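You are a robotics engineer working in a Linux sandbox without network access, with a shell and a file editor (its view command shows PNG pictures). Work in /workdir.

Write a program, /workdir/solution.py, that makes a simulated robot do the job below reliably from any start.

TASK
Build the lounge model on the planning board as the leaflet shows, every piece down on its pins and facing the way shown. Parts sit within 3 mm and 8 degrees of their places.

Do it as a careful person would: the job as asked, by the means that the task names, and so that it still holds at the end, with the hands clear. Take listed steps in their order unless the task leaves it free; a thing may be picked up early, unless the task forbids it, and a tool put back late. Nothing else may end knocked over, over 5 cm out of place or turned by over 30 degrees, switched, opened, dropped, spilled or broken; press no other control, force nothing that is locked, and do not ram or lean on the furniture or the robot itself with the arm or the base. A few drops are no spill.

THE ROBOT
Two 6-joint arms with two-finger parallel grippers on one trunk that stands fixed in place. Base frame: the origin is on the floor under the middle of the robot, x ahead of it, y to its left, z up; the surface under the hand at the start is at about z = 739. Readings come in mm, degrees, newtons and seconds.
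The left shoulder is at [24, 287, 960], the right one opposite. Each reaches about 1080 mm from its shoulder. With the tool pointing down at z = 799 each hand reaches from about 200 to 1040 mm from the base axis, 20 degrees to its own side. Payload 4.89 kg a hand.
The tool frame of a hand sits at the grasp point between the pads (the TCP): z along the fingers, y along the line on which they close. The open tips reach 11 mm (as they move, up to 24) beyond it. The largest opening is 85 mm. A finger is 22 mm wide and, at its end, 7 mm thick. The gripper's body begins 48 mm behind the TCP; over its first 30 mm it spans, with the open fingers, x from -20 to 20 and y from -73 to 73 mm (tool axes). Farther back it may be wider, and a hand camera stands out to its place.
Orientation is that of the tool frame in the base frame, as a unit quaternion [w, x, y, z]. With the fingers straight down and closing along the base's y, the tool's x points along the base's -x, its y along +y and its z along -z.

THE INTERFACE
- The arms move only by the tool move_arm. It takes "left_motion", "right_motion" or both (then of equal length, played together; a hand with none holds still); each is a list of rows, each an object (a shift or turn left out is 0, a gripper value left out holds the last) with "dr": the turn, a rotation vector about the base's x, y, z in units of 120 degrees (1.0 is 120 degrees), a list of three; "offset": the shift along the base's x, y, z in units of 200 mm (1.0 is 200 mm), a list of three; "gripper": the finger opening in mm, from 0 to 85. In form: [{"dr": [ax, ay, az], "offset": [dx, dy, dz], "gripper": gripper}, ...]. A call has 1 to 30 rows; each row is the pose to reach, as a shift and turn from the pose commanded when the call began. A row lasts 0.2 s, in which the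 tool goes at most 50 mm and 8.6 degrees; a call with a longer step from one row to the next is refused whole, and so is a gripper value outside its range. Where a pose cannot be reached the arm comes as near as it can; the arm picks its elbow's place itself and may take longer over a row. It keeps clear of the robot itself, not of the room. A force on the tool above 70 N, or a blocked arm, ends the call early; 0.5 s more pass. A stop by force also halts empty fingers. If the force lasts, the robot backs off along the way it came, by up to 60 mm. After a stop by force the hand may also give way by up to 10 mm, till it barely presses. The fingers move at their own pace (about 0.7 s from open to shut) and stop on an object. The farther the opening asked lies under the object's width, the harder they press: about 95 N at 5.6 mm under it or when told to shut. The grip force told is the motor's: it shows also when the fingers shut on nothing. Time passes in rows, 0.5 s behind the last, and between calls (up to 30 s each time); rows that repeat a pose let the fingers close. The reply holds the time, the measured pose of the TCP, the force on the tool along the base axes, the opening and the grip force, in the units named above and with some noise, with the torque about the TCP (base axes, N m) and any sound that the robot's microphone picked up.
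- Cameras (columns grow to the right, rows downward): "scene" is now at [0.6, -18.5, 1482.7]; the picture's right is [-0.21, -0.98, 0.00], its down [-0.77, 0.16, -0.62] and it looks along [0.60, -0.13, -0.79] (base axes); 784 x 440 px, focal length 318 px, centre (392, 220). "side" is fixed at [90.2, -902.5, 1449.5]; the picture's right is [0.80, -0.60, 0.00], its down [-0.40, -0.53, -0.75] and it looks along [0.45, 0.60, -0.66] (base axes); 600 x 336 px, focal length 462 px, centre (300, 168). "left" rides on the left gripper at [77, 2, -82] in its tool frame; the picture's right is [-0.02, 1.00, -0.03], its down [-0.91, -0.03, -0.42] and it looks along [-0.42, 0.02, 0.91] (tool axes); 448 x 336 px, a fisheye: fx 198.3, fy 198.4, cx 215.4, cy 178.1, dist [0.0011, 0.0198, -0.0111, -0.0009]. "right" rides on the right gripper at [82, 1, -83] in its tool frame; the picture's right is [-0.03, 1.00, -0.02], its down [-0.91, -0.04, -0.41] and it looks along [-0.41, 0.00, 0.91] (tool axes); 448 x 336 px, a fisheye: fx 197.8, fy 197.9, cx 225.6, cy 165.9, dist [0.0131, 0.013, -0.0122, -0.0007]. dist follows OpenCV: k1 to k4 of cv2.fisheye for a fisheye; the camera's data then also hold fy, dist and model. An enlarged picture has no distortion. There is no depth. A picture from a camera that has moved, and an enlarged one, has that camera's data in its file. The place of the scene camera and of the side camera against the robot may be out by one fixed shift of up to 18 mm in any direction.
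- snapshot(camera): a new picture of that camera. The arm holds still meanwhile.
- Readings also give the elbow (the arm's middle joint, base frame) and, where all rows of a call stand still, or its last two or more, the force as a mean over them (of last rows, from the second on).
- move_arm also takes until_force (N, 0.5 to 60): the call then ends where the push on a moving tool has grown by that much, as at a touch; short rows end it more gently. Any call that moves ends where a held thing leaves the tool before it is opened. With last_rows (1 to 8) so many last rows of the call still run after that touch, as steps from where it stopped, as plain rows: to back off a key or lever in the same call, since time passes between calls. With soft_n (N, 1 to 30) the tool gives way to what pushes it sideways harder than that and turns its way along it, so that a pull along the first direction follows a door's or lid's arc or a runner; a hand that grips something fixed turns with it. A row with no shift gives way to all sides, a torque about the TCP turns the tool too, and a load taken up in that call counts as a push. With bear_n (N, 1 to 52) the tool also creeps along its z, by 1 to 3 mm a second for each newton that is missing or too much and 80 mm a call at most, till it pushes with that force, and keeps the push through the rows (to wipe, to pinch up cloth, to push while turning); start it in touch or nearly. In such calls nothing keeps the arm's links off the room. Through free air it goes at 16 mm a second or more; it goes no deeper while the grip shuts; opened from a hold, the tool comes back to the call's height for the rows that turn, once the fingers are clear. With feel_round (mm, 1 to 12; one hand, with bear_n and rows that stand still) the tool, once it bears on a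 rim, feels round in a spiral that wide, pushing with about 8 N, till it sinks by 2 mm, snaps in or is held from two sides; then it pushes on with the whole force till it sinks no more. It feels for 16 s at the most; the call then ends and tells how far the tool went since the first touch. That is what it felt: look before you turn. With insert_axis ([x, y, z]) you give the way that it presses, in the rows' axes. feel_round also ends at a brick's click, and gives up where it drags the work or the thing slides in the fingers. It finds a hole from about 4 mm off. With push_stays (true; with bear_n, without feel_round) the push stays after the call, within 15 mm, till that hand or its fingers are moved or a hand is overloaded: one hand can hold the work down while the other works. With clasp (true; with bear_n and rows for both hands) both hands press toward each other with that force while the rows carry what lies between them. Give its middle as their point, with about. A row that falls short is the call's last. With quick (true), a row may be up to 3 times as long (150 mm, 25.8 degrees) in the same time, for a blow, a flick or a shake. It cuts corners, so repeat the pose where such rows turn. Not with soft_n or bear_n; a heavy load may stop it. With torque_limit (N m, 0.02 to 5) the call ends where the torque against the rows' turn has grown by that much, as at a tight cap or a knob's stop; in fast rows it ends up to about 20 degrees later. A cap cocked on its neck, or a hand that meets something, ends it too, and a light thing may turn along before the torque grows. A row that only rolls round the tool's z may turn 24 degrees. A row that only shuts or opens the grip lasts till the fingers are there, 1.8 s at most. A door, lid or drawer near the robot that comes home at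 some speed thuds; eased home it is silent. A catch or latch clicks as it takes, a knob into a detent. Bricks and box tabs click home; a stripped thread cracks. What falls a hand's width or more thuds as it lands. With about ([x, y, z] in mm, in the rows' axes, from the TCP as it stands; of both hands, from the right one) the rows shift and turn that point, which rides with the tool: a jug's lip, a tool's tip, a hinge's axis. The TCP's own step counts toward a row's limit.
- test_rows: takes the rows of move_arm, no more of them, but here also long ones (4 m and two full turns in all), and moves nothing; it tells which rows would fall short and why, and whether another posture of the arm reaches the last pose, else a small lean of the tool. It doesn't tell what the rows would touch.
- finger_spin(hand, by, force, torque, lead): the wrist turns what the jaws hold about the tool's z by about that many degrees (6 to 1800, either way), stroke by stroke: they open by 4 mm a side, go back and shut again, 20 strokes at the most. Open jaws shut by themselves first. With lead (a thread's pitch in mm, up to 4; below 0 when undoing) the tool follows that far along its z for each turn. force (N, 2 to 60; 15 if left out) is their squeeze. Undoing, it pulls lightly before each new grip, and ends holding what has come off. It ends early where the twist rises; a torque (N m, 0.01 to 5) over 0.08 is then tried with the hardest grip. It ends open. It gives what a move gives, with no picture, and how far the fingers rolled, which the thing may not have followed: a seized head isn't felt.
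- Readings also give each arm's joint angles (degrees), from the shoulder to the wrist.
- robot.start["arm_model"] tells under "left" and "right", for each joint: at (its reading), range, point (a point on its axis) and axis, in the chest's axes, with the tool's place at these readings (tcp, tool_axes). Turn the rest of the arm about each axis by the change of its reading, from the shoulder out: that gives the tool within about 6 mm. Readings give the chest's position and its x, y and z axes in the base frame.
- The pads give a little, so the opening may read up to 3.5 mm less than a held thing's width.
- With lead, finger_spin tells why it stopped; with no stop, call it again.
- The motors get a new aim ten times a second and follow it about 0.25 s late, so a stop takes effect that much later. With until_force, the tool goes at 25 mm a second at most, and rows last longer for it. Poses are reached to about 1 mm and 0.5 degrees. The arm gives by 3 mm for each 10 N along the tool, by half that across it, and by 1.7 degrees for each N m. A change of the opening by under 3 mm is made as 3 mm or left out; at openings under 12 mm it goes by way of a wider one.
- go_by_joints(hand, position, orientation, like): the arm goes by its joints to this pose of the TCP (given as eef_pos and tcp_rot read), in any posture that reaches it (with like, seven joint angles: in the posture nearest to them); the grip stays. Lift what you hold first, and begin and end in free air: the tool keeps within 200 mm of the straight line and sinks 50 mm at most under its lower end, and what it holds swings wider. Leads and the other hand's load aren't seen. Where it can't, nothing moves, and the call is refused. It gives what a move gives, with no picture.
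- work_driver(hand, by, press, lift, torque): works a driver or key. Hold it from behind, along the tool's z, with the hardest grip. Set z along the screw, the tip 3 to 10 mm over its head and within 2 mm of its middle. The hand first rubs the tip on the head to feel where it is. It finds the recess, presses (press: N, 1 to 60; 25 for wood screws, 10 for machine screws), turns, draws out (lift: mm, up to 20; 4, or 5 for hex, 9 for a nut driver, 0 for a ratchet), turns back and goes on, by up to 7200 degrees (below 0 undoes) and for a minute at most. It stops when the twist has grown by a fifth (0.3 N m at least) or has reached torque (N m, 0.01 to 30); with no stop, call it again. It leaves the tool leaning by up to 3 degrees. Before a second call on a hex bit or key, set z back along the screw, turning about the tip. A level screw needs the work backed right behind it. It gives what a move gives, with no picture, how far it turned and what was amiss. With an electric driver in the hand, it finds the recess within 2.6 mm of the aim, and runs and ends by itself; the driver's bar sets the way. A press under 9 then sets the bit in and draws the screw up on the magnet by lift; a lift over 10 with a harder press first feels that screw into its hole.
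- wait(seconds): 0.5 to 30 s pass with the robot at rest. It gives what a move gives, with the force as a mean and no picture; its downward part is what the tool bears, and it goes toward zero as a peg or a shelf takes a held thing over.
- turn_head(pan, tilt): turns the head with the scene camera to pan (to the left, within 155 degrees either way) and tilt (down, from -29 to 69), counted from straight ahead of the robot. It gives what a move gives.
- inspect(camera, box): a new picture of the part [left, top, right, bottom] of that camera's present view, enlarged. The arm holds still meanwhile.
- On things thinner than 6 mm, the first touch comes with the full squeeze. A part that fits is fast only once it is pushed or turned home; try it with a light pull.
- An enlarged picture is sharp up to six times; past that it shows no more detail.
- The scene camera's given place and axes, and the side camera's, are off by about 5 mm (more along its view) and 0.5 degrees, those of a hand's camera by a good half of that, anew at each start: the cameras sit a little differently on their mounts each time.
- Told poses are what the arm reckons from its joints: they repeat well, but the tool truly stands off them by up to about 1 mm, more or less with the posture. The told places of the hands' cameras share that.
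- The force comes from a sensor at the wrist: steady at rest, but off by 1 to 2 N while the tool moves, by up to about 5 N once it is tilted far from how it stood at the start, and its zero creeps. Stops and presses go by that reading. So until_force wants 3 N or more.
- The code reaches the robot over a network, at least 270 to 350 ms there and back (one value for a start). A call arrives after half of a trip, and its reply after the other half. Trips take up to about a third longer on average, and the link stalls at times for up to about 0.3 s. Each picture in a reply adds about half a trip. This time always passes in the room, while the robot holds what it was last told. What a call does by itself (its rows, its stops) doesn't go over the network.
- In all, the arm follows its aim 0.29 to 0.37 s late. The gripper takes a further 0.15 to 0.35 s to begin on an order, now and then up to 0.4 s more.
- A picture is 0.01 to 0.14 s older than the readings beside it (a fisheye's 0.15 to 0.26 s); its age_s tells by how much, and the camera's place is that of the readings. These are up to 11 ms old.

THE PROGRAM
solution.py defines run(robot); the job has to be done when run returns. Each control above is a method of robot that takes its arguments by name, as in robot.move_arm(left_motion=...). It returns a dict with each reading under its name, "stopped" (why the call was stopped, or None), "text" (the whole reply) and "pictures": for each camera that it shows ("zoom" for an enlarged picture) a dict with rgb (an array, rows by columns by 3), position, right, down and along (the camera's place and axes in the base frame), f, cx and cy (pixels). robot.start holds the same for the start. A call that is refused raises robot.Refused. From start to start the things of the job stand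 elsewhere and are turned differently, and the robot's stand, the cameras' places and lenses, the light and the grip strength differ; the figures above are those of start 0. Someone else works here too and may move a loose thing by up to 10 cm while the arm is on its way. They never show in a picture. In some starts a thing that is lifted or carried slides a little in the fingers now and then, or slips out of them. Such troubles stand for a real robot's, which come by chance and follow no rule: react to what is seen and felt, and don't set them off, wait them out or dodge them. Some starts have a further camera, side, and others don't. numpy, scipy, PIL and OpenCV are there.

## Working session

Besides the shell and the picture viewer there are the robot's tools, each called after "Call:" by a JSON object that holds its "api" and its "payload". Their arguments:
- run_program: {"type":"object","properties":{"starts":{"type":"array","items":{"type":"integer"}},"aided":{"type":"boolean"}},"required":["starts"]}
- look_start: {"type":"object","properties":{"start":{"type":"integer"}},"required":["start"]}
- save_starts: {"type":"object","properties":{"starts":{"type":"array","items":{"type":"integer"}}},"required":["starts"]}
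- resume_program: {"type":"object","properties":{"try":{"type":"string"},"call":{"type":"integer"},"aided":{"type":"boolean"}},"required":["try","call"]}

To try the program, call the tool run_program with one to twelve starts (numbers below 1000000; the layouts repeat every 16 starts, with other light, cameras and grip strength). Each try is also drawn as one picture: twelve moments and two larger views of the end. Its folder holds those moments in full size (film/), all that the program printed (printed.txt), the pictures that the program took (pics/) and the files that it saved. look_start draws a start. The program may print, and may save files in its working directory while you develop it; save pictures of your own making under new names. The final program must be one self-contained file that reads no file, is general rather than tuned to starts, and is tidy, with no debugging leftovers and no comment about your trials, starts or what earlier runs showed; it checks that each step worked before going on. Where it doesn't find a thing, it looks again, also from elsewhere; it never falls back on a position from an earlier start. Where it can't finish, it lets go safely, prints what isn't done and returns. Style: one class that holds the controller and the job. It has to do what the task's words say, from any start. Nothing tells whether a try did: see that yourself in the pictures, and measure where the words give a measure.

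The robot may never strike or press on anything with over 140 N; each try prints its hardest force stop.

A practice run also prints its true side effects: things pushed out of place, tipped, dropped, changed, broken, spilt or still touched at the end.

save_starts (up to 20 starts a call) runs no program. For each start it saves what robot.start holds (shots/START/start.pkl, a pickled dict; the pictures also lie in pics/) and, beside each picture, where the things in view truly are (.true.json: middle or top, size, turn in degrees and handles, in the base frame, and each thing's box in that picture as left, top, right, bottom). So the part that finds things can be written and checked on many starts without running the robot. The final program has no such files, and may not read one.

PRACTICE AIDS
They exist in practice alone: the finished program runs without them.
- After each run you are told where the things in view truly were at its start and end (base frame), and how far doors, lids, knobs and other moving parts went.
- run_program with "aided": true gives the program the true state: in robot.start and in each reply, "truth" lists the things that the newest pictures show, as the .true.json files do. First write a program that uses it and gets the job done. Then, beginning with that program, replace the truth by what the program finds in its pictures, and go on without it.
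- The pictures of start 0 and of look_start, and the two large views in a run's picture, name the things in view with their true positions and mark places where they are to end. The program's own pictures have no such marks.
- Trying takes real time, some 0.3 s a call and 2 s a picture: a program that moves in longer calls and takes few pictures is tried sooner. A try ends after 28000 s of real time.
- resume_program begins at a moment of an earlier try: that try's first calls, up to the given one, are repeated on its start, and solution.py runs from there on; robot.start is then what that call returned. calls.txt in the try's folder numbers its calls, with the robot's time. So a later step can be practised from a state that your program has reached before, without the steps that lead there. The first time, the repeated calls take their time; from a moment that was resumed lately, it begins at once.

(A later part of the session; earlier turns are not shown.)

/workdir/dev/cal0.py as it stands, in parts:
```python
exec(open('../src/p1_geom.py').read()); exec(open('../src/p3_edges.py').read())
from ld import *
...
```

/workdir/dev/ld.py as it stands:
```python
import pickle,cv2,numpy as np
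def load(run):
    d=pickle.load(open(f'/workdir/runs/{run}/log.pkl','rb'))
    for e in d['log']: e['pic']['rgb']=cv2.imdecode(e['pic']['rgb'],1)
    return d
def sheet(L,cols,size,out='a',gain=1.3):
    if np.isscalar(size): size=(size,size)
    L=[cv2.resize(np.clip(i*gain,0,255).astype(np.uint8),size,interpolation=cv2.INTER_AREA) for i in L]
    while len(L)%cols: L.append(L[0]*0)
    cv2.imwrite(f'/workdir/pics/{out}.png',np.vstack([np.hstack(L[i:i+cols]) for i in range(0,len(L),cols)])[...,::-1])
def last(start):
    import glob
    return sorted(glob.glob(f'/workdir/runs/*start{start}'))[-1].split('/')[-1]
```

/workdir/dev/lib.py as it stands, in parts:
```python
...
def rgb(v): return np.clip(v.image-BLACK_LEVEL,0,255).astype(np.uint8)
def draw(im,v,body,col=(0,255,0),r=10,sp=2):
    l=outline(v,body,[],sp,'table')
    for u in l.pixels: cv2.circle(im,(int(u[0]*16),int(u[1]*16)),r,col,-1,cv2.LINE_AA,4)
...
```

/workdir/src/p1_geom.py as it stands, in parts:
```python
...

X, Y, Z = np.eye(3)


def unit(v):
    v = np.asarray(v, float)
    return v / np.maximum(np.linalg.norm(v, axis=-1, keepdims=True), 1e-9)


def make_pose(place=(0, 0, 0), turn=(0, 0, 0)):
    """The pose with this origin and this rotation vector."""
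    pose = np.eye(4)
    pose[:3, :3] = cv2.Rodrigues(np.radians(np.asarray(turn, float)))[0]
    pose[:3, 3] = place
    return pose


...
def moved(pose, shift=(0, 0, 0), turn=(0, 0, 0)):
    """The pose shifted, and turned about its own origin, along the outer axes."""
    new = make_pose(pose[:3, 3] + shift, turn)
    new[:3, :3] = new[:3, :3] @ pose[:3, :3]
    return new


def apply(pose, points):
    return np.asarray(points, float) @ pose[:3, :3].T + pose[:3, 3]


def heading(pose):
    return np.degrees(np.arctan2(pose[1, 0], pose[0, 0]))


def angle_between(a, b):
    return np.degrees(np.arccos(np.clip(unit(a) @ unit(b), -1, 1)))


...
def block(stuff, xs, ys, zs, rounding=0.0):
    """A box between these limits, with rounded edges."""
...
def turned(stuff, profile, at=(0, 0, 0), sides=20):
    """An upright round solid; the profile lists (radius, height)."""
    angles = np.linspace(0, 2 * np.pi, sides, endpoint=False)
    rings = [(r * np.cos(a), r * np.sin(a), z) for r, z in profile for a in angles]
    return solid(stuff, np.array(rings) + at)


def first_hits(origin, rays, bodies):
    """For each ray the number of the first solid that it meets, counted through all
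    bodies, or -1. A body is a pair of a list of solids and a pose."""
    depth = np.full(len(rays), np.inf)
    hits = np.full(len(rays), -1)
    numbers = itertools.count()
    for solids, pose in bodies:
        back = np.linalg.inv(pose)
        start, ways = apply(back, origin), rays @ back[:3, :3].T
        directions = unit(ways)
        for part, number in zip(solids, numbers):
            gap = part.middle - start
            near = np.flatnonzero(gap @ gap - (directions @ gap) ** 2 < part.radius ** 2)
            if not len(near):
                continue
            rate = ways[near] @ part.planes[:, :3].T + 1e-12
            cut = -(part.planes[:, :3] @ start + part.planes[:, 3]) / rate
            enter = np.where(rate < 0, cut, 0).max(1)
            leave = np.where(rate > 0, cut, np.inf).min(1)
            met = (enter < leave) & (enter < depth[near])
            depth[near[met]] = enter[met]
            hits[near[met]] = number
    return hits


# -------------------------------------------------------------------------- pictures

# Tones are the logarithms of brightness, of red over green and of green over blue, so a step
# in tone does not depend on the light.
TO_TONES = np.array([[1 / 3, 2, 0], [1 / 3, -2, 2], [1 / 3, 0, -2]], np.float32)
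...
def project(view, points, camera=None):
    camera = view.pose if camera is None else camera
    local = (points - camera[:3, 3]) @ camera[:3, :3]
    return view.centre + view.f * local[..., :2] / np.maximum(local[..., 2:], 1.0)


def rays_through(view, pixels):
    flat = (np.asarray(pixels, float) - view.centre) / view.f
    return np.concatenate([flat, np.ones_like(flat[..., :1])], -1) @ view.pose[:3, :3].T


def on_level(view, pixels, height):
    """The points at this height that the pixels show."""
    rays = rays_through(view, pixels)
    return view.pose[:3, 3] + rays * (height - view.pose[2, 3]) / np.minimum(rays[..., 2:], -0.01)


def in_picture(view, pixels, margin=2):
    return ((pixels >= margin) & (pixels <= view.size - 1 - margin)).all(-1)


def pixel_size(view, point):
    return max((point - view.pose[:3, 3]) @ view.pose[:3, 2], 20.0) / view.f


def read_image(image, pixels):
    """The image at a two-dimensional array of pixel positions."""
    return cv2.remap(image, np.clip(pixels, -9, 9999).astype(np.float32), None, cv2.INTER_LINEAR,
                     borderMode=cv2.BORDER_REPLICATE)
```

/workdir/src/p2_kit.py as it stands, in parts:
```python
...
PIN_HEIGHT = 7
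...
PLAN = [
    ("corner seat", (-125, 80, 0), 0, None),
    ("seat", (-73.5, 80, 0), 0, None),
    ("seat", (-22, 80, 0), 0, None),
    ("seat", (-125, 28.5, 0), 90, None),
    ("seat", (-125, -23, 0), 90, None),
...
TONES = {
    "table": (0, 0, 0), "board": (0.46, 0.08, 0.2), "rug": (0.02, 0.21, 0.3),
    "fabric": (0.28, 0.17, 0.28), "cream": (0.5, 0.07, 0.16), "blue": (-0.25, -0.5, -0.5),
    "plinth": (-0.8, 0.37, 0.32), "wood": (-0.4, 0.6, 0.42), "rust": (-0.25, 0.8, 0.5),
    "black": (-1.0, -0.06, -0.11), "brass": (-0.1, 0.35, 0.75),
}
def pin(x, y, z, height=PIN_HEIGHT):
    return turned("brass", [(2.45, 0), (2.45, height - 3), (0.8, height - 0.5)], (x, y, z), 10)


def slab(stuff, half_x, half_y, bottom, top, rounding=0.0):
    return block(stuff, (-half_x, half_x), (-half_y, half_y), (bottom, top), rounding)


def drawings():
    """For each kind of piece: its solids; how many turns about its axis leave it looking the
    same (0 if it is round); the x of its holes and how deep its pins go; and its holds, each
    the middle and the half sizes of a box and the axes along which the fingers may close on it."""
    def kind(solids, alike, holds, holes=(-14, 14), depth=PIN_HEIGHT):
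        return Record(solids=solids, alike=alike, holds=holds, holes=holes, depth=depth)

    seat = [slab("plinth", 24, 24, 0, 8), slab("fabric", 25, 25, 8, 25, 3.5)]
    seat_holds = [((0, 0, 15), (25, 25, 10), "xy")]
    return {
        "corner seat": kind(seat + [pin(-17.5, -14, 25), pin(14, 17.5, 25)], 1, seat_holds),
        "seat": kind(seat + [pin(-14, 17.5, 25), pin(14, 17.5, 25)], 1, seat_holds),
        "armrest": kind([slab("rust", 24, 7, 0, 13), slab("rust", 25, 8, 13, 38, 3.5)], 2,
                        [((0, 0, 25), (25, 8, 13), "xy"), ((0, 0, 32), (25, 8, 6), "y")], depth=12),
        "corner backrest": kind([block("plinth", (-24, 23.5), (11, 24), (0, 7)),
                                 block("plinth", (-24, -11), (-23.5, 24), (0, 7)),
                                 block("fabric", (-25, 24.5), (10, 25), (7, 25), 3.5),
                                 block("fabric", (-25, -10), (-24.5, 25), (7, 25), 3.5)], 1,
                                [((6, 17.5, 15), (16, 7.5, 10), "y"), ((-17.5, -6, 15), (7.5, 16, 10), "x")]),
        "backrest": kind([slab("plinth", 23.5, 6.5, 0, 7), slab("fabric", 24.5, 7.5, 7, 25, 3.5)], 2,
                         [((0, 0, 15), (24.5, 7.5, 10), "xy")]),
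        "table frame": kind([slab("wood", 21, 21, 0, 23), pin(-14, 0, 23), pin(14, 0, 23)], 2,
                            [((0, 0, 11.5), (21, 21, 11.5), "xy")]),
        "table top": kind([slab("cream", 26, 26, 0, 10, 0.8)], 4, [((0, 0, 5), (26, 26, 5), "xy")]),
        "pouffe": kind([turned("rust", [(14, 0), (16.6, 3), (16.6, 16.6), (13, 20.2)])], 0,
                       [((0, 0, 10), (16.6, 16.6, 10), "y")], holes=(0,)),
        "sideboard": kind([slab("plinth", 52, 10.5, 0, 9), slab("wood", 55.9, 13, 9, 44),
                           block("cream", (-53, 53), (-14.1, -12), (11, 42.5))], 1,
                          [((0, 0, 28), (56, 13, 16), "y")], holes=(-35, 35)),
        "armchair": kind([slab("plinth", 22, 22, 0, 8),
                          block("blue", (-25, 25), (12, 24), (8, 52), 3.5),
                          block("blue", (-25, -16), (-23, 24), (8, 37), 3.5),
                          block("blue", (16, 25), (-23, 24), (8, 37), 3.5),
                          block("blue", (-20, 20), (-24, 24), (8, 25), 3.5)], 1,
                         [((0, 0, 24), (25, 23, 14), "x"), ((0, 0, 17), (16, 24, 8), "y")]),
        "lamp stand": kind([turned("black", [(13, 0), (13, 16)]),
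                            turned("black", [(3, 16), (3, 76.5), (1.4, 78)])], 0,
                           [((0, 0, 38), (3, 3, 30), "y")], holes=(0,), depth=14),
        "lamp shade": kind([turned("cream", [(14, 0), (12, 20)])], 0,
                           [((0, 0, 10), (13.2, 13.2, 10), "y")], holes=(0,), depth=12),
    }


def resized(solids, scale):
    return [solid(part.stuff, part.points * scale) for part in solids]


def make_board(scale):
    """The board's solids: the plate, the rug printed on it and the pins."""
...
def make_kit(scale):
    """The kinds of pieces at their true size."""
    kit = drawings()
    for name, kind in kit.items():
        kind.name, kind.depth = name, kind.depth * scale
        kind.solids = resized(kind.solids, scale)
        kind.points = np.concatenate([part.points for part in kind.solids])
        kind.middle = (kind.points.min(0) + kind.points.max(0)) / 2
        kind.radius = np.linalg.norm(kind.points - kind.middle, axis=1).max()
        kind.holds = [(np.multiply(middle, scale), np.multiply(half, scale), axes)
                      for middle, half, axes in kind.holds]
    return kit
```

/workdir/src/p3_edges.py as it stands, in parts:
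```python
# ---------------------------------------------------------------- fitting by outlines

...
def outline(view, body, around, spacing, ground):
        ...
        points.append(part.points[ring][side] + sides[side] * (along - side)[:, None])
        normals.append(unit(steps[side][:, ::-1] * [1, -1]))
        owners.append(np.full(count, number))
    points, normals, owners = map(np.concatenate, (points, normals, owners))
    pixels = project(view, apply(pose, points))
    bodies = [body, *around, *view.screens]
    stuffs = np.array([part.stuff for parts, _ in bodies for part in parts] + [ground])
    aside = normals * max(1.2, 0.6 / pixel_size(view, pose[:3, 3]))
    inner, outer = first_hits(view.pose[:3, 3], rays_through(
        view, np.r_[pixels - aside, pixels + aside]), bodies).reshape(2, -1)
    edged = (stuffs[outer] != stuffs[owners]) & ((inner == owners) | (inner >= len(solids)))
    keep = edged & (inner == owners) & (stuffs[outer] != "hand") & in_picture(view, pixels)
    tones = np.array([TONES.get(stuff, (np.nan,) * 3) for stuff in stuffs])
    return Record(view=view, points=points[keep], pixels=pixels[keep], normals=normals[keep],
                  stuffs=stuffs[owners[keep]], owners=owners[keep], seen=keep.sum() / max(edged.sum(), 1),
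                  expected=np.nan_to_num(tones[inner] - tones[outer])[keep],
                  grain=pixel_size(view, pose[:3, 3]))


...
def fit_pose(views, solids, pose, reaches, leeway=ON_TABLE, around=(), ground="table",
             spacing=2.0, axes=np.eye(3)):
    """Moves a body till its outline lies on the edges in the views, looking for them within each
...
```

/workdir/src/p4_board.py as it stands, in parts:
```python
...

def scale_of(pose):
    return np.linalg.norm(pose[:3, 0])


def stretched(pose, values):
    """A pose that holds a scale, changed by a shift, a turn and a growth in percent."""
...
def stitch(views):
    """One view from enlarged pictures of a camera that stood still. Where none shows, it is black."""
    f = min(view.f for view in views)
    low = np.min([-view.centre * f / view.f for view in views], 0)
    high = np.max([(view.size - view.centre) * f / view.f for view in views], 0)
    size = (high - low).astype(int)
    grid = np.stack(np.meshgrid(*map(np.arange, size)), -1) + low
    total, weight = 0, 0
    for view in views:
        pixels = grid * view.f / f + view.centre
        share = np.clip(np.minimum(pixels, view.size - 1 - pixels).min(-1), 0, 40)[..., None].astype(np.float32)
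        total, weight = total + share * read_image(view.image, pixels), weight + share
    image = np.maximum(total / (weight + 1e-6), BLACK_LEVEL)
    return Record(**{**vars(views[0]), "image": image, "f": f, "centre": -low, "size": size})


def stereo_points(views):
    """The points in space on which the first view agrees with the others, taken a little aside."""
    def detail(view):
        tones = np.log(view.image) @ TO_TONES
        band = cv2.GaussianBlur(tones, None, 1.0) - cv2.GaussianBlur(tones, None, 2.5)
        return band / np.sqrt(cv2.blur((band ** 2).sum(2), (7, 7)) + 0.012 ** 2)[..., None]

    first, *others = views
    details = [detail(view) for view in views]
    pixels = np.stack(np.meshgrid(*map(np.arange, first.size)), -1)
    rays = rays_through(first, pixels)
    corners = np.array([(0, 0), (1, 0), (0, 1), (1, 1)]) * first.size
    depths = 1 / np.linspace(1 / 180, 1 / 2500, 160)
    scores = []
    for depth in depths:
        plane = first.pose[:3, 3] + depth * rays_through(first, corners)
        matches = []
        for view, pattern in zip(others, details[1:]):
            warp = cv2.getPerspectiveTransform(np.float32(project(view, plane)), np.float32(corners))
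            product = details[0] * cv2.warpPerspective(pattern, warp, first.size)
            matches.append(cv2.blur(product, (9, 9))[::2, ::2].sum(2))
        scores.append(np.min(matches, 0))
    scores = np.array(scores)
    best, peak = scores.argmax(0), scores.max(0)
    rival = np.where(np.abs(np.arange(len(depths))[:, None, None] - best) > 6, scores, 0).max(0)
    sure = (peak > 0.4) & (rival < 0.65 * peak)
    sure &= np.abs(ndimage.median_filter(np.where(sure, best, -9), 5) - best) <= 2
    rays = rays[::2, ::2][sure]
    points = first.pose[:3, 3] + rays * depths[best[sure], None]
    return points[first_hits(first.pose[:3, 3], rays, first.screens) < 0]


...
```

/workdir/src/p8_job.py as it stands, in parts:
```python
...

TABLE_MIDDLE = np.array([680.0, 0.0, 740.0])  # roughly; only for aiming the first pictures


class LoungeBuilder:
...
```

View /workdir/pics/a.png

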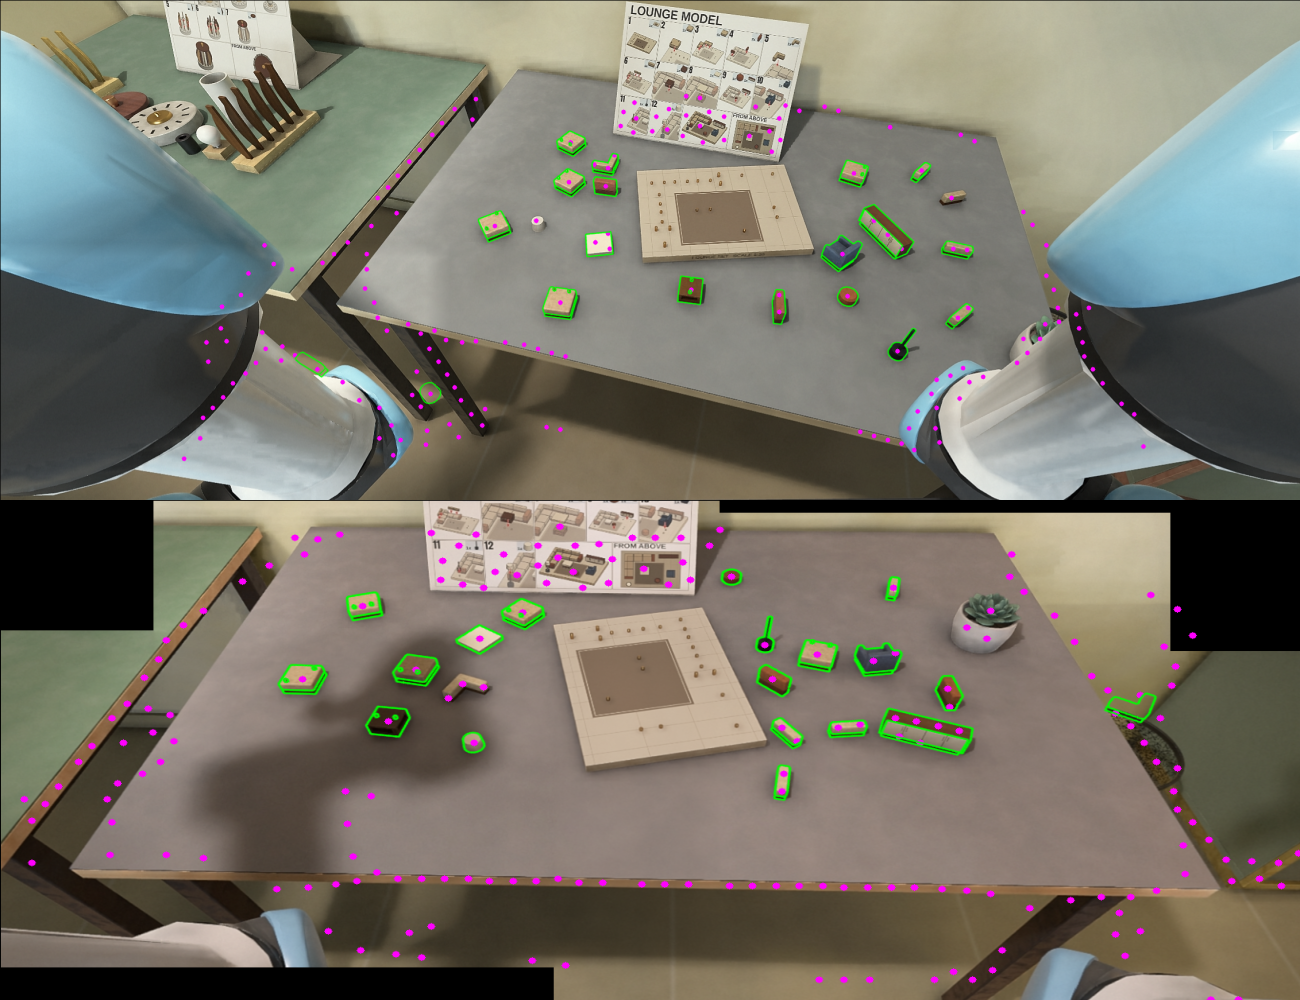

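```bash
cd /workdir && python3 - <<'EOF'
p='src/p1_geom.py'; s=open(p).read()
a=s.index('def first_hits'); b=s.index('# ------',a)
s=s[:a]+'''def first_hits(origin, rays, bodies):
    """For each ray the number of the first solid that it meets, counted through all bodies, or -1,
    and how much the face there looks upward. A body is a pair of a list of solids and a pose."""
    depth, upness = np.full(len(rays), np.inf), np.ones(len(rays))
    hits = np.full(len(rays), -1)
    numbers = itertools.count()
    rays = unit(rays)
    for solids, pose in bodies:
        back = np.linalg.inv(pose)
        start, ways = apply(back, origin), rays @ back[:3, :3].T
        for part, number in zip(solids, numbers):
            gap = part.middle - start
            near = np.flatnonzero(gap @ gap - (ways @ gap * scale_of(pose)) ** 2 < part.radius ** 2)
            if not len(near):
                continue
            rate = (ways[near] @ part.planes[:, :3].T + 1e-12).astype(np.float32)
            cut = -(part.planes[:, :3] @ start + part.planes[:, 3]).astype(np.float32) / rate
            entries = cut * (rate < 0)
            face = entries.argmax(1)
            enter = entries[np.arange(len(near)), face]
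            met = (enter < np.where(rate > 0, cut, np.inf).min(1)) & (enter < depth[near])
            depth[near[met]] = enter[met]
            hits[near[met]] = number
            upness[near[met]] = part.planes[face[met], :3] @ pose[2, :3]
    return hits, upness


'''+s[b:]
s=s.replace('''def angle_between''','''def scale_of(pose):
    return np.linalg.norm(pose[:3, 0])


def angle_between''')
s=s.replace('''def in_picture''','''def shown(view, pixels, bodies):
    """The results of first_hits for an array of pixels."""
    rays = rays_through(view, pixels.reshape(-1, 2))
    return [result.reshape(pixels.shape[:-1]) for result in first_hits(view.pose[:3, 3], rays, bodies)]


def pixel_grid(high, low=(0, 0)):
    return np.stack(np.meshgrid(*map(np.arange, low, high)), -1)


def tones_of(image):
    return np.log(image) @ TO_TONES


def in_picture''')
open(p,'w').write(s)
p='src/p3_edges.py'; s=open(p).read()
s=s.replace('''    inner, outer = first_hits(view.pose[:3, 3], rays_through(
        view, np.r_[pixels - aside, pixels + aside]), bodies).reshape(2, -1)
''','''    inner, outer = shown(view, np.array([pixels - aside, pixels + aside]), bodies)[0]
''')
open(p,'w').write(s)
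p='src/p4_board.py'; s=open(p).read()
s=s.replace('''def scale_of(pose):
    return np.linalg.norm(pose[:3, 0])


''','')
s=s.replace("np.log(view.image) @ TO_TONES","tones_of(view.image)")
s=s.replace('''    pixels = np.stack(np.meshgrid(*map(np.arange, first.size)), -1)
    rays = rays_through(first, pixels)
''','')
s=s.replace('''    rays = rays[::2, ::2][sure]
    points = first.pose[:3, 3] + rays * depths[best[sure], None]
    return points[first_hits(first.pose[:3, 3], rays, first.screens) < 0]''','''    pixels = pixel_grid(first.size)[::2, ::2][sure]
    points = first.pose[:3, 3] + rays_through(first, pixels) * depths[best[sure], None]
    return points[shown(first, pixels, first.screens)[0] < 0]''')
s=s.replace("grid = np.stack(np.meshgrid(*map(np.arange, size)), -1) + low","grid = pixel_grid(size) + low")
open(p,'w').write(s)
p='src/p2_kit.py'; s=open(p).read()
a=s.index('def drawings'); b=s.index('def resized')
s=s[:a]+'''def drawings():
    """For each kind of piece: its solids; its holds, each the middle and the half sizes of a box
    and the axes along which the fingers may close on it; in how many turns about its axis it is
    the same (0 if it is round) and in how many it has the same outline; the x of its holes and
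    how deep its pins go."""
    def kind(solids, holds, alike=1, similar=None, holes=(-14, 14), depth=PIN_HEIGHT):
        return Record(solids=solids, holds=holds, alike=alike, similar=similar or alike, holes=holes, depth=depth)

    seat = [slab("fabric", 25, 25, 8, 25, 3.5), slab("plinth", 24, 24, 0, 8)]
    seat_holds = [((0, 0, 16.5), (25, 25, 8.5), "xy")]
    return {
        "corner seat": kind(seat + [pin(-17.5, -14, 25), pin(14, 17.5, 25)], seat_holds, similar=4),
        "seat": kind(seat + [pin(-14, 17.5, 25), pin(14, 17.5, 25)], seat_holds, similar=4),
        "armrest": kind([slab("rust", 25, 8, 13, 38, 3.5), slab("rust", 24, 7, 0, 13)],
                        [((0, 0, 25), (25, 8, 12), "xy")], alike=2, depth=12),
        "corner backrest": kind([block("fabric", (-25, 24.5), (10, 25), (7, 25), 3.5),
                                 block("fabric", (-25, -10), (-24.5, 25), (7, 25), 3.5),
                                 block("plinth", (-24, 23.5), (11, 24), (0, 7)),
                                 block("plinth", (-24, -11), (-23.5, 24), (0, 7))],
                                [((7, 17.5, 16), (16, 7.5, 9), "y"), ((-17.5, -7, 16), (7.5, 16, 9), "x")]),
        "backrest": kind([slab("fabric", 24.5, 7.5, 7, 25, 3.5), slab("plinth", 23.5, 6.5, 0, 7)],
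                         [((0, 0, 16), (24.5, 7.5, 9), "xy")], alike=2),
        "table frame": kind([slab("wood", 21, 21, 0, 23), pin(-14, 0, 23), pin(14, 0, 23)],
                            [((0, 0, 11.5), (21, 21, 11.5), "xy")], alike=2, similar=4),
        "table top": kind([slab("cream", 26, 26, 0, 10, 0.8)], [((0, 0, 5), (26, 26, 5), "xy")], alike=2, similar=4),
        "pouffe": kind([turned("rust", [(14, 0), (16.6, 3), (16.6, 16.6), (13, 20.2)])],
                       [((0, 0, 10), (16.6, 16.6, 8), "y")], alike=0, holes=(0,)),
        "sideboard": kind([slab("wood", 55.9, 13, 9, 44), slab("plinth", 52, 10.5, 0, 9),
                           block("cream", (-53, 53), (-14.1, -12), (11, 42.5))],
                          [((0, 0, 27), (56, 13, 17), "y")], similar=2, holes=(-35, 35)),
        "armchair": kind([block("blue", (-20, 20), (-24, 24), (8, 25), 3.5),
                          block("blue", (-25, 25), (12, 24), (8, 52), 3.5),
                          block("blue", (-25, -16), (-23, 24), (8, 37), 3.5),
                          block("blue", (16, 25), (-23, 24), (8, 37), 3.5), slab("plinth", 22, 22, 0, 8)],
                         [((0, 0, 23), (25, 23, 14), "x"), ((0, 0, 16.5), (16, 24, 8.5), "y")]),
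        "lamp stand": kind([turned("black", [(13, 0), (13, 16)]), turned("black", [(3, 16), (3, 76.5), (1.4, 78)])],
                           [((0, 0, 36), (3, 3, 20), "y")], alike=0, holes=(0,), depth=14),
        "lamp shade": kind([turned("cream", [(14, 0), (12, 20)])],
                           [((0, 0, 9), (13.5, 13.5, 9), "y")], alike=0, holes=(0,), depth=12),
    }


'''+s[b:]
open(p,'w').write(s)
EOF
cat > src/p5_search.py <<'EOF'
# ------------------------------------------------------------------ finding pieces

SIDE_SHADE = 0.35  # upright faces are about this much darker in tone than level ones


def cropped(view, point, radius, grain):
    """The part of a view around a point, with pixels of this size there."""
    zoom = pixel_size(view, point) / grain
    size = np.full(2, int(2 * radius / grain))
    corner = project(view, point) - size / 2 / zoom
    image = read_image(view.image, corner + (pixel_grid(3 * size) - 1) / 3 / zoom)
    image = cv2.resize(image, size, interpolation=cv2.INTER_AREA)
    return Record(**{**vars(view), "image": image, "size": size, "f": view.f * zoom,
                     "centre": (view.centre - corner) * zoom, "edges": edge_pattern(tones_of(image))})


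def tone_slopes(tones):
    smooth = cv2.GaussianBlur(tones * np.float32((0.7, 1, 1)), None, 0.8)
    return np.array([cv2.Sobel(smooth, -1, 1, 0), cv2.Sobel(smooth, -1, 0, 1)]) / 8


def edge_pattern(tones):
    """The slopes of the tones across and down, with all clear edges made equally strong."""
    slopes = tone_slopes(tones)
    energy = cv2.GaussianBlur((slopes ** 2).sum((0, 3)), None, 1.0)
    return slopes / np.sqrt(energy + 0.03 ** 2)[..., None]


def likeness(crop, kind, pose, reach, ground="table"):
    """How like the piece the crop looks at best, up to 1, when the piece is slid by up to reach;
    and the pose where it does."""
    pixels = project(crop, apply(pose, kind.points))
    low, high = pixels.min(0).astype(int) - 3, pixels.max(0).astype(int) + 5
    if (high - low > crop.size).any():
        return 0, pose
    hits, upness = shown(crop, pixel_grid(high, low), [(kind.solids, pose)])
    tones = np.float32([TONES[part.stuff] for part in kind.solids] + [TONES[ground]])[hits]
    tones[..., 0] += SIDE_SHADE * (upness - 0.75) * (hits >= 0)
    pattern = edge_pattern(tones)
    covered = cv2.dilate(np.float32(hits >= 0), np.ones((3, 3)), iterations=2)
    product = sum(cv2.matchTemplate(seen, drawn, cv2.TM_CCORR) for seen, drawn in zip(crop.edges, pattern))
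    energy = cv2.matchTemplate((crop.edges ** 2).sum((0, 3)), covered, cv2.TM_CCORR)
    shifts = pixel_grid(product.shape[::-1]) - low
    scores = 2 * product / (energy + (pattern ** 2).sum())
    scores[np.linalg.norm(shifts, axis=2) * pixel_size(crop, pose[:3, 3]) > reach] = -1
    middle = apply(pose, kind.middle)
    found = on_level(crop, project(crop, middle) + shifts.reshape(-1, 2)[scores.argmax()], middle[2])
    return float(scores.max()), moved(pose, found - middle)


def scan_table(view, table, known):
    """Where the view shows the bare table, as points on it, and where small things other than the
    known bodies stand on it, as points with their tones. The table is the largest smooth grey area."""
    grain = 2.0
    zoom = min(pixel_size(view, on_level(view, view.size / 2, table)) / grain, 1)
    tones = tones_of(cv2.resize(view.image, None, fx=zoom, fy=zoom, interpolation=cv2.INTER_AREA))
    pixels = (pixel_grid(tones.shape[1::-1]) + 0.5) / zoom - 0.5
    places = on_level(view, pixels, table)
    unknown = shown(view, pixels, [*known, *view.screens])[0] < 0
    nearby = np.linalg.norm(places - TABLE_MIDDLE, axis=2) < 500
    roughness = np.linalg.norm(tone_slopes(tones), axis=(0, 3))
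    smooth = roughness < 0.008 + 2.5 * np.percentile(roughness[unknown], 30)
    areas, _ = ndimage.label(ndimage.binary_erosion(smooth & unknown, iterations=2))
    main = areas == np.bincount(areas[nearby], minlength=2)[1:].argmax() + 1
    if not main.any():
        return places[main], []
    top = cv2.fillConvexPoly(np.uint8(main), cv2.convexHull(cv2.findNonZero(np.uint8(main))), 1) > 0
    share = cv2.blur(np.float32(main), (61, 61))[..., None]
    tones -= cv2.blur(tones * main[..., None], (61, 61)) / np.maximum(share, 1e-3)
    tones = cv2.GaussianBlur(tones, None, 1.0)
    odd = (tones[..., 0] > 0.15) | (tones[..., 0] < -0.5) | (np.hypot(tones[..., 1], tones[..., 2]) > 0.12)
    odd = ndimage.binary_fill_holes(odd & ~ndimage.binary_dilation(main, iterations=3) & top & unknown)
    depth = ndimage.distance_transform_edt(odd) * grain
    depth *= (depth > ndimage.maximum_filter(depth, 9) - grain) & (depth < 45) & (share[..., 0] > 0.05)
    specks = []
    while depth.max() > 5:
        row, column = np.unravel_index(depth.argmax(), depth.shape)
        tone = np.median(tones[max(row - 2, 0):row + 3, max(column - 2, 0):column + 3], (0, 1))
        specks.append((on_level(view, pixels[row, column], table + 15), tone))
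        cv2.circle(depth, (int(column), int(row)), int(28 / grain), 0, -1)
    return places[main], specks


def may_show(kind, tone):
    """Whether a patch of this tone could be part of such a piece."""
    return any(np.linalg.norm((tone - TONES[part.stuff]) * (0.35, 1, 0.7)) < 0.22 + 0.5 * np.hypot(*TONES[part.stuff][1:])
               for part in kind.solids if part.stuff not in ("brass", "plinth"))


def guesses(view, kind, point, level, reach, rests, ground="table"):
    """The likeliest poses, with their likeness, of a piece that rests on that level near the point."""
    crop = cropped(view, point, 1.3 * kind.radius + reach + 8, np.clip(kind.radius / 20, 1.4, 2.2))
    found = []
    for rest in rests:
        upright = abs(rest[2, 2]) > 0.99
        for turn in np.arange(0, 360 / (kind.similar or 360) if upright else 360, 10 if kind.radius > 50 else 15):
            pose = make_pose((0, 0, level), turn * Z) @ rest
            middle = apply(pose, kind.middle)
            pose = moved(pose, on_level(view, project(view, point), middle[2]) - middle)
            found.append(likeness(crop, kind, pose, reach, ground))
    return sorted(found, key=lambda guess: -guess[0])


def examine(view, kinds, pose, reaches, around=(), ground="table"):
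    """Fits a piece to the view and tells from its details which of these kinds of the same outline
    it is and which way it faces. The quality of the match goes up to 1."""
    kind = kinds[0]
    fit = fit_pose([view], kind.shape, pose, reaches, around=around, ground=ground)
    crop = cropped(view, apply(fit.pose, kind.middle), 1.4 * kind.radius + 10, 1.0)
    choices = [(other, fit.pose @ make_pose(turn=turn * Z))
               for other in kinds for turn in range(0, 360, 360 // (kind.similar or 1))]
    scores = [likeness(crop, *choice, 1.5, ground)[0] for choice in choices]
    scores[0] += 0.005
    kind, pose = choices[np.argmax(scores)]
    return Record(kind=kind, pose=pose, quality=0.6 * max(scores) + 0.4 * fit.support, scores=scores, support=fit.support)


def overlap(first, second):
    """Whether two pieces would take up the same space."""
    gaps = KDTree(apply(first.pose, first.kind.skin)[:, :2]).query(apply(second.pose, second.kind.skin)[:, :2])[0]
    return np.mean(gaps < 2.5) * len(gaps) > 0.2 * min(len(gaps), len(first.kind.skin))


def find_pieces(view, kit, specks, table, around):
    """The upright pieces at these specks, the surest first."""
    found = []
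    for (point, tone), kind in itertools.product(specks, kit.values()):
        if kind is kind.twins[0] and may_show(kind, tone):
            score, pose = guesses(view, kind, point, table, max(25, 0.9 * kind.radius), [np.eye(4)])[0]
            if score > 0.3:
                found.append(examine(view, kind.twins, pose, (4, 2), around))
    pieces = []
    for piece in sorted(found, key=lambda piece: -piece.quality - 0.08 * np.log(len(piece.kind.skin))):
        if not any(overlap(piece, other) for other in pieces):
            pieces.append(piece)
    return pieces, found


EOF
python3 - <<'EOF'
p='/workdir/src/p2_kit.py'; s=open(p).read()
s=s.replace('''        kind.points = np''','''        kind.shape = [part for part in kind.solids if part.stuff in (kind.solids[0].stuff, "plinth")]
        kind.twins = [kit["seat"], kit["corner seat"]] if name.endswith("seat") else [kind]
        kind.skin = skin_of(kind.solids)
        kind.points = np''')
open(p,'w').write(s)
p='/workdir/src/p1_geom.py'; s=open(p).read()
s=s.replace('''def first_hits''','''def skin_of(solids, spacing=4.0):
    """Points all over the solids' faces."""
    skin = []
    for part in solids:
        half = np.ptp(part.points, axis=0) / 2
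        box = np.stack(np.meshgrid(*[np.linspace(-h, h, int(2 * h / spacing) + 2) for h in half]), -1)
        box = box[np.isclose(np.abs(box), half).any(-1)]
        room = -(part.planes[:, :3] @ part.middle + part.planes[:, 3])
        skin.append(part.middle + box / (box @ part.planes[:, :3].T / room).max(1, keepdims=True))
    return np.concatenate(skin)


def first_hits''')
s=s.replace('''X, Y, Z = np.eye(3)
''','''X, Y, Z = np.eye(3)
TABLE_MIDDLE = np.array([680.0, 0.0, 740.0])  # roughly where the robot has its work before it
''')
open(p,'w').write(s)
p='/workdir/src/p8_job.py'; s=open(p).read()
s=s.replace('''TABLE_MIDDLE = np.array([680.0, 0.0, 740.0])  # roughly; only for aiming the first pictures

''','')
open(p,'w').write(s)
EOF
cd dev && cat > t7.py <<'EOF'
from lib import *
from collections import Counter
S=[]
for st in map(int,sys.argv[1:]):
    pan,B,T=pickle.load(open(f'/tmp/pan{st}.pkl','rb'))[:3]; s=scale_of(B); kit=make_kit(s); z=B[2,3]-20*s
    board=(make_board(s),B@np.diag([1/s]*3+[1])); t=time.time()
    bare,sp=scan_table(pan,z,[(board[0][:1],board[1])]); t1=time.time()-t
    im=rgb(pan).copy()
    for p,tn in sp: cv2.circle(im,project(pan,p).astype(int),4,(255,0,255),-1)
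    u=project(pan,bare).astype(int); im[u[:,1],u[:,0]]=(0,0,255)
    P,F=find_pieces(pan,kit,sp,z,[board]); need=Counter(n for n,*_ in PLAN); got=[]; msg=[]; extra=[]
    for p in P:
        if need[p.kind.name]:
            need[p.kind.name]-=1; got.append(p); draw(im,pan,(p.kind.solids,p.pose))
            r=lambda p:p.quality+.08*np.log(len(p.kind.skin))
            for q in F:
                if q.kind is not p.kind and r(q)>r(p)-.07 and overlap(p,q): msg.append('%s~%s %.2f'%(p.kind.name,q.kind.name,r(p)-r(q))); break
        else: extra.append('%s %.2f'%(p.kind.name,p.quality))
    errs=[]
    for t_ in T[1:]:
        k=kit[t_['name'][6:]]; G=[g for g in got if g.kind is k]
        g=min(G,key=lambda g:np.linalg.norm(g.pose[:2,3]-t_['centre'][:2]),default=None)
        d=np.linalg.norm(g.pose[:2,3]-t_['centre'][:2]) if g else 999; per=360/((4 if 'top' in k.name else k.alike) or 3600); a=abs((heading(g.pose)-t_['yaw']+per/2)%per-per/2) if g else 0
        if d>6 or a>8: msg.append('BAD %s %.0f %.0f'%(k.name,d,a))
        else: errs.append((d,a))
    got.sort(key=lambda g:g.quality); mg=min(np.diff(np.sort(g.scores))[-1] for g in got if 'seat' in g.kind.name)
    print(st,len(sp),'%.1f %.1f'%(t1,time.time()-t),'err',np.max(errs,0),'mg %.3f'%mg,['%s %.2f'%(g.kind.name,g.quality) for g in got[:2]],dict(+need),extra[:1],msg,flush=True)
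    cv2.imwrite(f'/tmp/det{st}.png',im[...,::-1])
EOF
export OMP_NUM_THREADS=1 OPENBLAS_NUM_THREADS=1; (timeout 500 python3 t7.py 96 98 99 100 101 102 103 104 > /tmp/o1 & timeout 500 python3 t7.py 105 106 107 108 109 110 111 112 117 > /tmp/o2; wait); cat /tmp/o1 /tmp/o2
```

```text
96 29 0.3 19.6 err [  2.27   1.48] mg 0.023 ['sideboard 0.71', 'table top 0.75'] {} ['sideboard 0.30'] []
98 32 0.2 19.3 err [  2.94   0.80] mg 0.007 ['backrest 0.40', 'sideboard 0.70'] {} ['armrest 0.46'] ['backrest~sideboard 0.06', 'BAD backrest 286 84']
99 26 0.1 16.8 err [  1.72   1.20] mg 0.025 ['sideboard 0.67', 'armrest 0.77'] {} ['table top 0.40'] []
100 21 0.1 14.4 err [  2.80   2.55] mg 0.042 ['table top 0.70', 'armrest 0.80'] {'corner seat': 1, 'seat': 3, 'table frame': 1, 'lamp shade': 1} ['sideboard 0.41'] ['BAD seat 707 143', 'BAD seat 455 164', 'BAD seat 578 173', 'BAD corner seat 999 0', 'BAD table frame 999 0']
101 33 0.1 22.4 err [  4.98   1.14] mg 0.031 ['backrest 0.32', 'sideboard 0.68'] {} ['lamp stand 0.38'] ['BAD backrest 7 1', 'BAD seat 8 0', 'BAD backrest 6 0', 'BAD table top 9 1', 'BAD backrest 258 78', 'BAD armrest 7 0', 'BAD table frame 7 1']
102 32 0.5 28.6 err [  4.89   1.25] mg 0.029 ['sideboard 0.66', 'table top 0.69'] {} ['lamp shade 0.35'] ['BAD backrest 6 1', 'BAD table top 6 0', 'BAD corner seat 6 1', 'BAD armrest 7 0', 'BAD table frame 8 2']
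103 40 0.1 23.2 err [  3.38   0.77] mg 0.038 ['armrest 0.76', 'armrest 0.76'] {} ['table top 0.46'] []
104 21 0.3 15.0 err [  2.78   1.56] mg 0.033 ['sideboard 0.60', 'armrest 0.75'] {} ['pouffe 0.42'] []
105 36 0.4 21.4 err [  3.14   1.25] mg 0.028 ['sideboard 0.65', 'armrest 0.70'] {} ['table top 0.35'] []
106 34 0.3 23.3 err [  2.90   1.14] mg 0.027 ['lamp shade 0.67', 'table frame 0.75'] {} ['lamp stand 0.41'] []
107 20 0.2 13.2 err [  4.86   1.47] mg 0.033 ['sideboard 0.66', 'armrest 0.70'] {} ['pouffe 0.36'] []
108 57 0.2 39.2 err [  3.10   1.93] mg 0.031 ['sideboard 0.65', 'table top 0.71'] {} ['pouffe 0.46'] []
109 50 0.3 31.2 err [  3.23   0.68] mg 0.035 ['sideboard 0.67', 'table top 0.72'] {} ['sideboard 0.32'] []
110 27 0.3 20.1 err [  3.84   1.51] mg 0.015 ['table frame 0.72', 'lamp shade 0.73'] {} ['pouffe 0.43'] []
111 25 0.4 16.7 err [  2.90   2.21] mg 0.032 ['sideboard 0.66', 'armrest 0.76'] {} ['sideboard 0.13'] []
112 36 0.3 19.5 err [  1.95   1.67] mg 0.031 ['sideboard 0.66', 'armrest 0.78'] {} ['corner backrest 0.30'] []
117 34 0.2 17.2 err [  3.46   0.75] mg 0.033 ['backrest 0.37', 'sideboard 0.69'] {} ['armchair 0.22'] ['BAD backrest 252 79']
```

```bash
cd /workdir/dev && python3 -c "
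from lib import *
sheet([cv2.imread(f'/tmp/det{s}.png')[...,::-1] for s in (98,100,117,108)],2,(760,330),gain=1)"
```

```text
(no output)
```

View /workdir/pics/a.png

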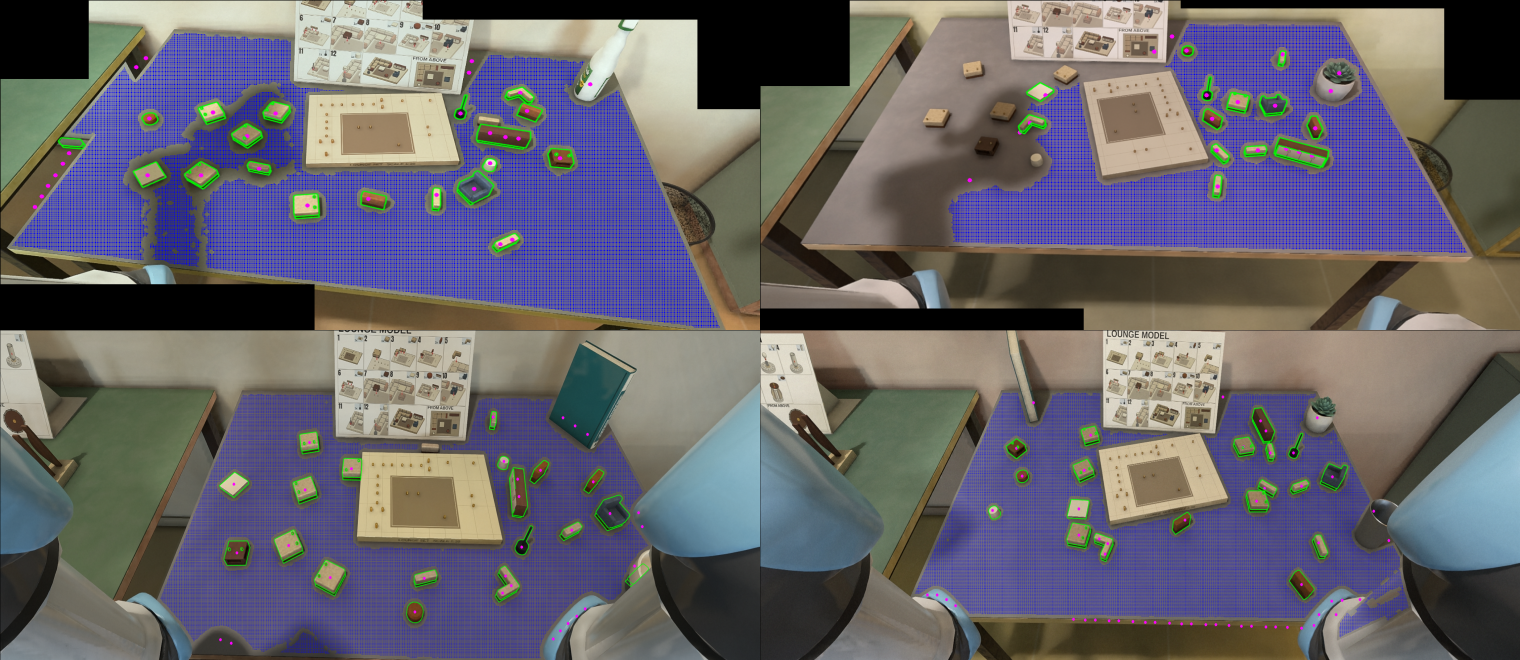

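```bash
cd /workdir && python3 - <<'EOF'
p='src/p5_search.py'; s=open(p).read()
a=s.index('def scan_table'); b=s.index('def guesses')
s=s[:a]+'''def scan_table(view, table, known):
    """Where the view shows the bare table, and where small things other than the known bodies
    stand on it, each with the stuffs that it may be made of. The table is smooth and grey."""
    grain = 2.0
    zoom = min(pixel_size(view, on_level(view, view.size / 2, table)) / grain, 1)
    tones = tones_of(cv2.resize(view.image, None, fx=zoom, fy=zoom, interpolation=cv2.INTER_AREA))
    pixels = (pixel_grid(tones.shape[1::-1]) + 0.5) / zoom - 0.5
    places = on_level(view, pixels, table)
    open_to_view = shown(view, pixels, [*known, *view.screens])[0] < 0
    open_to_view &= (np.abs(places - TABLE_MIDDLE)[..., :2] < (500, 850)).all(2)
    roughness = np.linalg.norm(tone_slopes(tones), axis=(0, 3))
    smooth = roughness < 0.008 + 2.5 * np.percentile(roughness, 30)
    areas, _ = ndimage.label(ndimage.binary_erosion(smooth & open_to_view, iterations=2))
    sizes = np.bincount(areas[areas > 0], minlength=1)
    if sizes.max() <= 2000:
        return np.zeros((0, 3)), []
    grey = np.median(tones[areas == sizes.argmax()], 0)
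    bare = np.isin(areas, [area for area in np.flatnonzero(sizes > 2000) if
                           np.linalg.norm((np.median(tones[areas == area], 0) - grey) * (0.15, 1, 1)) < 0.13])
    share = cv2.GaussianBlur(np.float32(bare), None, 20)[..., None]
    ground = cv2.GaussianBlur(tones * bare[..., None], None, 20) / np.maximum(share, 1e-6)
    samples = np.array([TONES[stuffs[0]] for stuffs in COLOURS] + [TONES["table"], (-0.5, 0, 0)])
    colours = np.linalg.norm(((tones - ground)[:, :, None] - samples) * (0.6, 1, 1), axis=3).argmin(2)
    within = cv2.fillConvexPoly(np.uint8(bare), cv2.convexHull(cv2.findNonZero(np.uint8(bare))), 1) > 0
    within &= open_to_view & ~ndimage.binary_dilation(bare, iterations=3) & (share[..., 0] > 1e-4)
    specks = []
    for colour, stuffs in enumerate(COLOURS):
        depth = ndimage.distance_transform_edt(cv2.medianBlur(np.uint8(within & (colours == colour)), 3)) * grain
        while depth.max() > 4.2:
            row, column = np.unravel_index(depth.argmax(), depth.shape)
            if depth.max() < 45:
                specks.append((on_level(view, pixels[row, column], table + 15), stuffs))
            cv2.circle(depth, (int(column), int(row)), int(max(28, 1.4 * depth.max()) / grain), 0, -1)
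    return places[bare], specks


'''+s[b:]
s=s.replace('''SIDE_SHADE = 0.35''','''COLOURS = (("fabric", "cream"), ("wood", "rust", "plinth"), ("blue",), ("black",))
SIDE_SHADE = 0.35''')
s=s.replace('''for (point, tone), kind in''','''for (point, stuffs), kind in''').replace("may_show(kind, tone)","kind.solids[0].stuff in stuffs")
open(p,'w').write(s)
EOF
cd dev; sed -i 's/if d>6 or a>8/if d>10 or a>8/' t7.py; export OMP_NUM_THREADS=1 OPENBLAS_NUM_THREADS=1; (timeout 550 python3 t7.py 96 98 99 100 101 102 103 104 > /tmp/o1 & timeout 550 python3 t7.py 105 106 107 108 109 110 111 112 117 > /tmp/o2; wait); cat /tmp/o1 /tmp/o2
```

```text
96 102 0.6 46.0 err [  2.28   1.48] mg 0.023 ['sideboard 0.71', 'table top 0.75'] {} ['sideboard 0.37'] []
98 62 0.4 26.3 err [  2.94   0.80] mg 0.007 ['lamp shade 0.38', 'backrest 0.66'] {} ['lamp stand 0.46'] []
99 146 0.4 53.1 err [  1.72   1.21] mg 0.025 ['sideboard 0.67', 'armrest 0.77'] {} ['corner backrest 0.48'] []
100 36 0.4 15.5 err [  2.80   2.53] mg 0.038 ['table top 0.70', 'armrest 0.80'] {} ['corner seat 0.42'] []
101 111 0.5 49.8 err [  9.23   1.39] mg 0.031 ['sideboard 0.68', 'backrest 0.74'] {} ['corner backrest 0.38'] []
102 161 0.4 66.3 err [  7.91   1.63] mg 0.029 ['sideboard 0.66', 'table top 0.69'] {} ['sideboard 0.41'] []
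103 131 0.6 56.1 err [  3.38   0.77] mg 0.038 ['armrest 0.76', 'armrest 0.76'] {} ['backrest 0.44'] []
104 250 1.0 76.3 err [  2.78   1.63] mg 0.033 ['sideboard 0.60', 'armrest 0.75'] {} ['table top 0.56'] []
105 59 0.8 30.3 err [  3.14   1.25] mg 0.028 ['sideboard 0.65', 'armrest 0.70'] {} ['table top 0.40'] []
106 200 0.8 63.9 err [  2.90   1.15] mg 0.027 ['lamp shade 0.67', 'table frame 0.75'] {} ['corner backrest 0.43'] []
107 157 0.7 69.2 err [  4.86   1.45] mg 0.033 ['sideboard 0.66', 'armrest 0.70'] {} ['sideboard 0.44'] []
108 137 0.7 53.4 err [  3.09   1.93] mg 0.031 ['sideboard 0.65', 'table top 0.71'] {} ['armrest 0.42'] []
109 132 0.5 61.6 err [  3.22   0.68] mg 0.035 ['sideboard 0.67', 'table top 0.73'] {} ['corner seat 0.34'] []
110 134 0.6 49.8 err [  3.84   1.55] mg 0.016 ['lamp shade 0.38', 'table frame 0.73'] {} ['backrest 0.54'] []
111 107 0.9 38.5 err [  2.90   2.21] mg 0.032 ['sideboard 0.66', 'armrest 0.76'] {} ['corner backrest 0.41'] []
112 66 1.3 30.2 err [  1.97   1.66] mg 0.031 ['sideboard 0.66', 'armrest 0.78'] {} ['corner seat 0.37'] []
117 136 0.5 45.1 err [  3.46   0.76] mg 0.033 ['sideboard 0.69', 'armrest 0.74'] {} ['backrest 0.42'] []
```

```bash
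cd /workdir/dev && python3 -c "
from lib import *
sheet([cv2.imread(f'/tmp/det{s}.png')[...,::-1] for s in (98,110,104,106)],2,(760,330),gain=1)"
```

```text
(no output)
```

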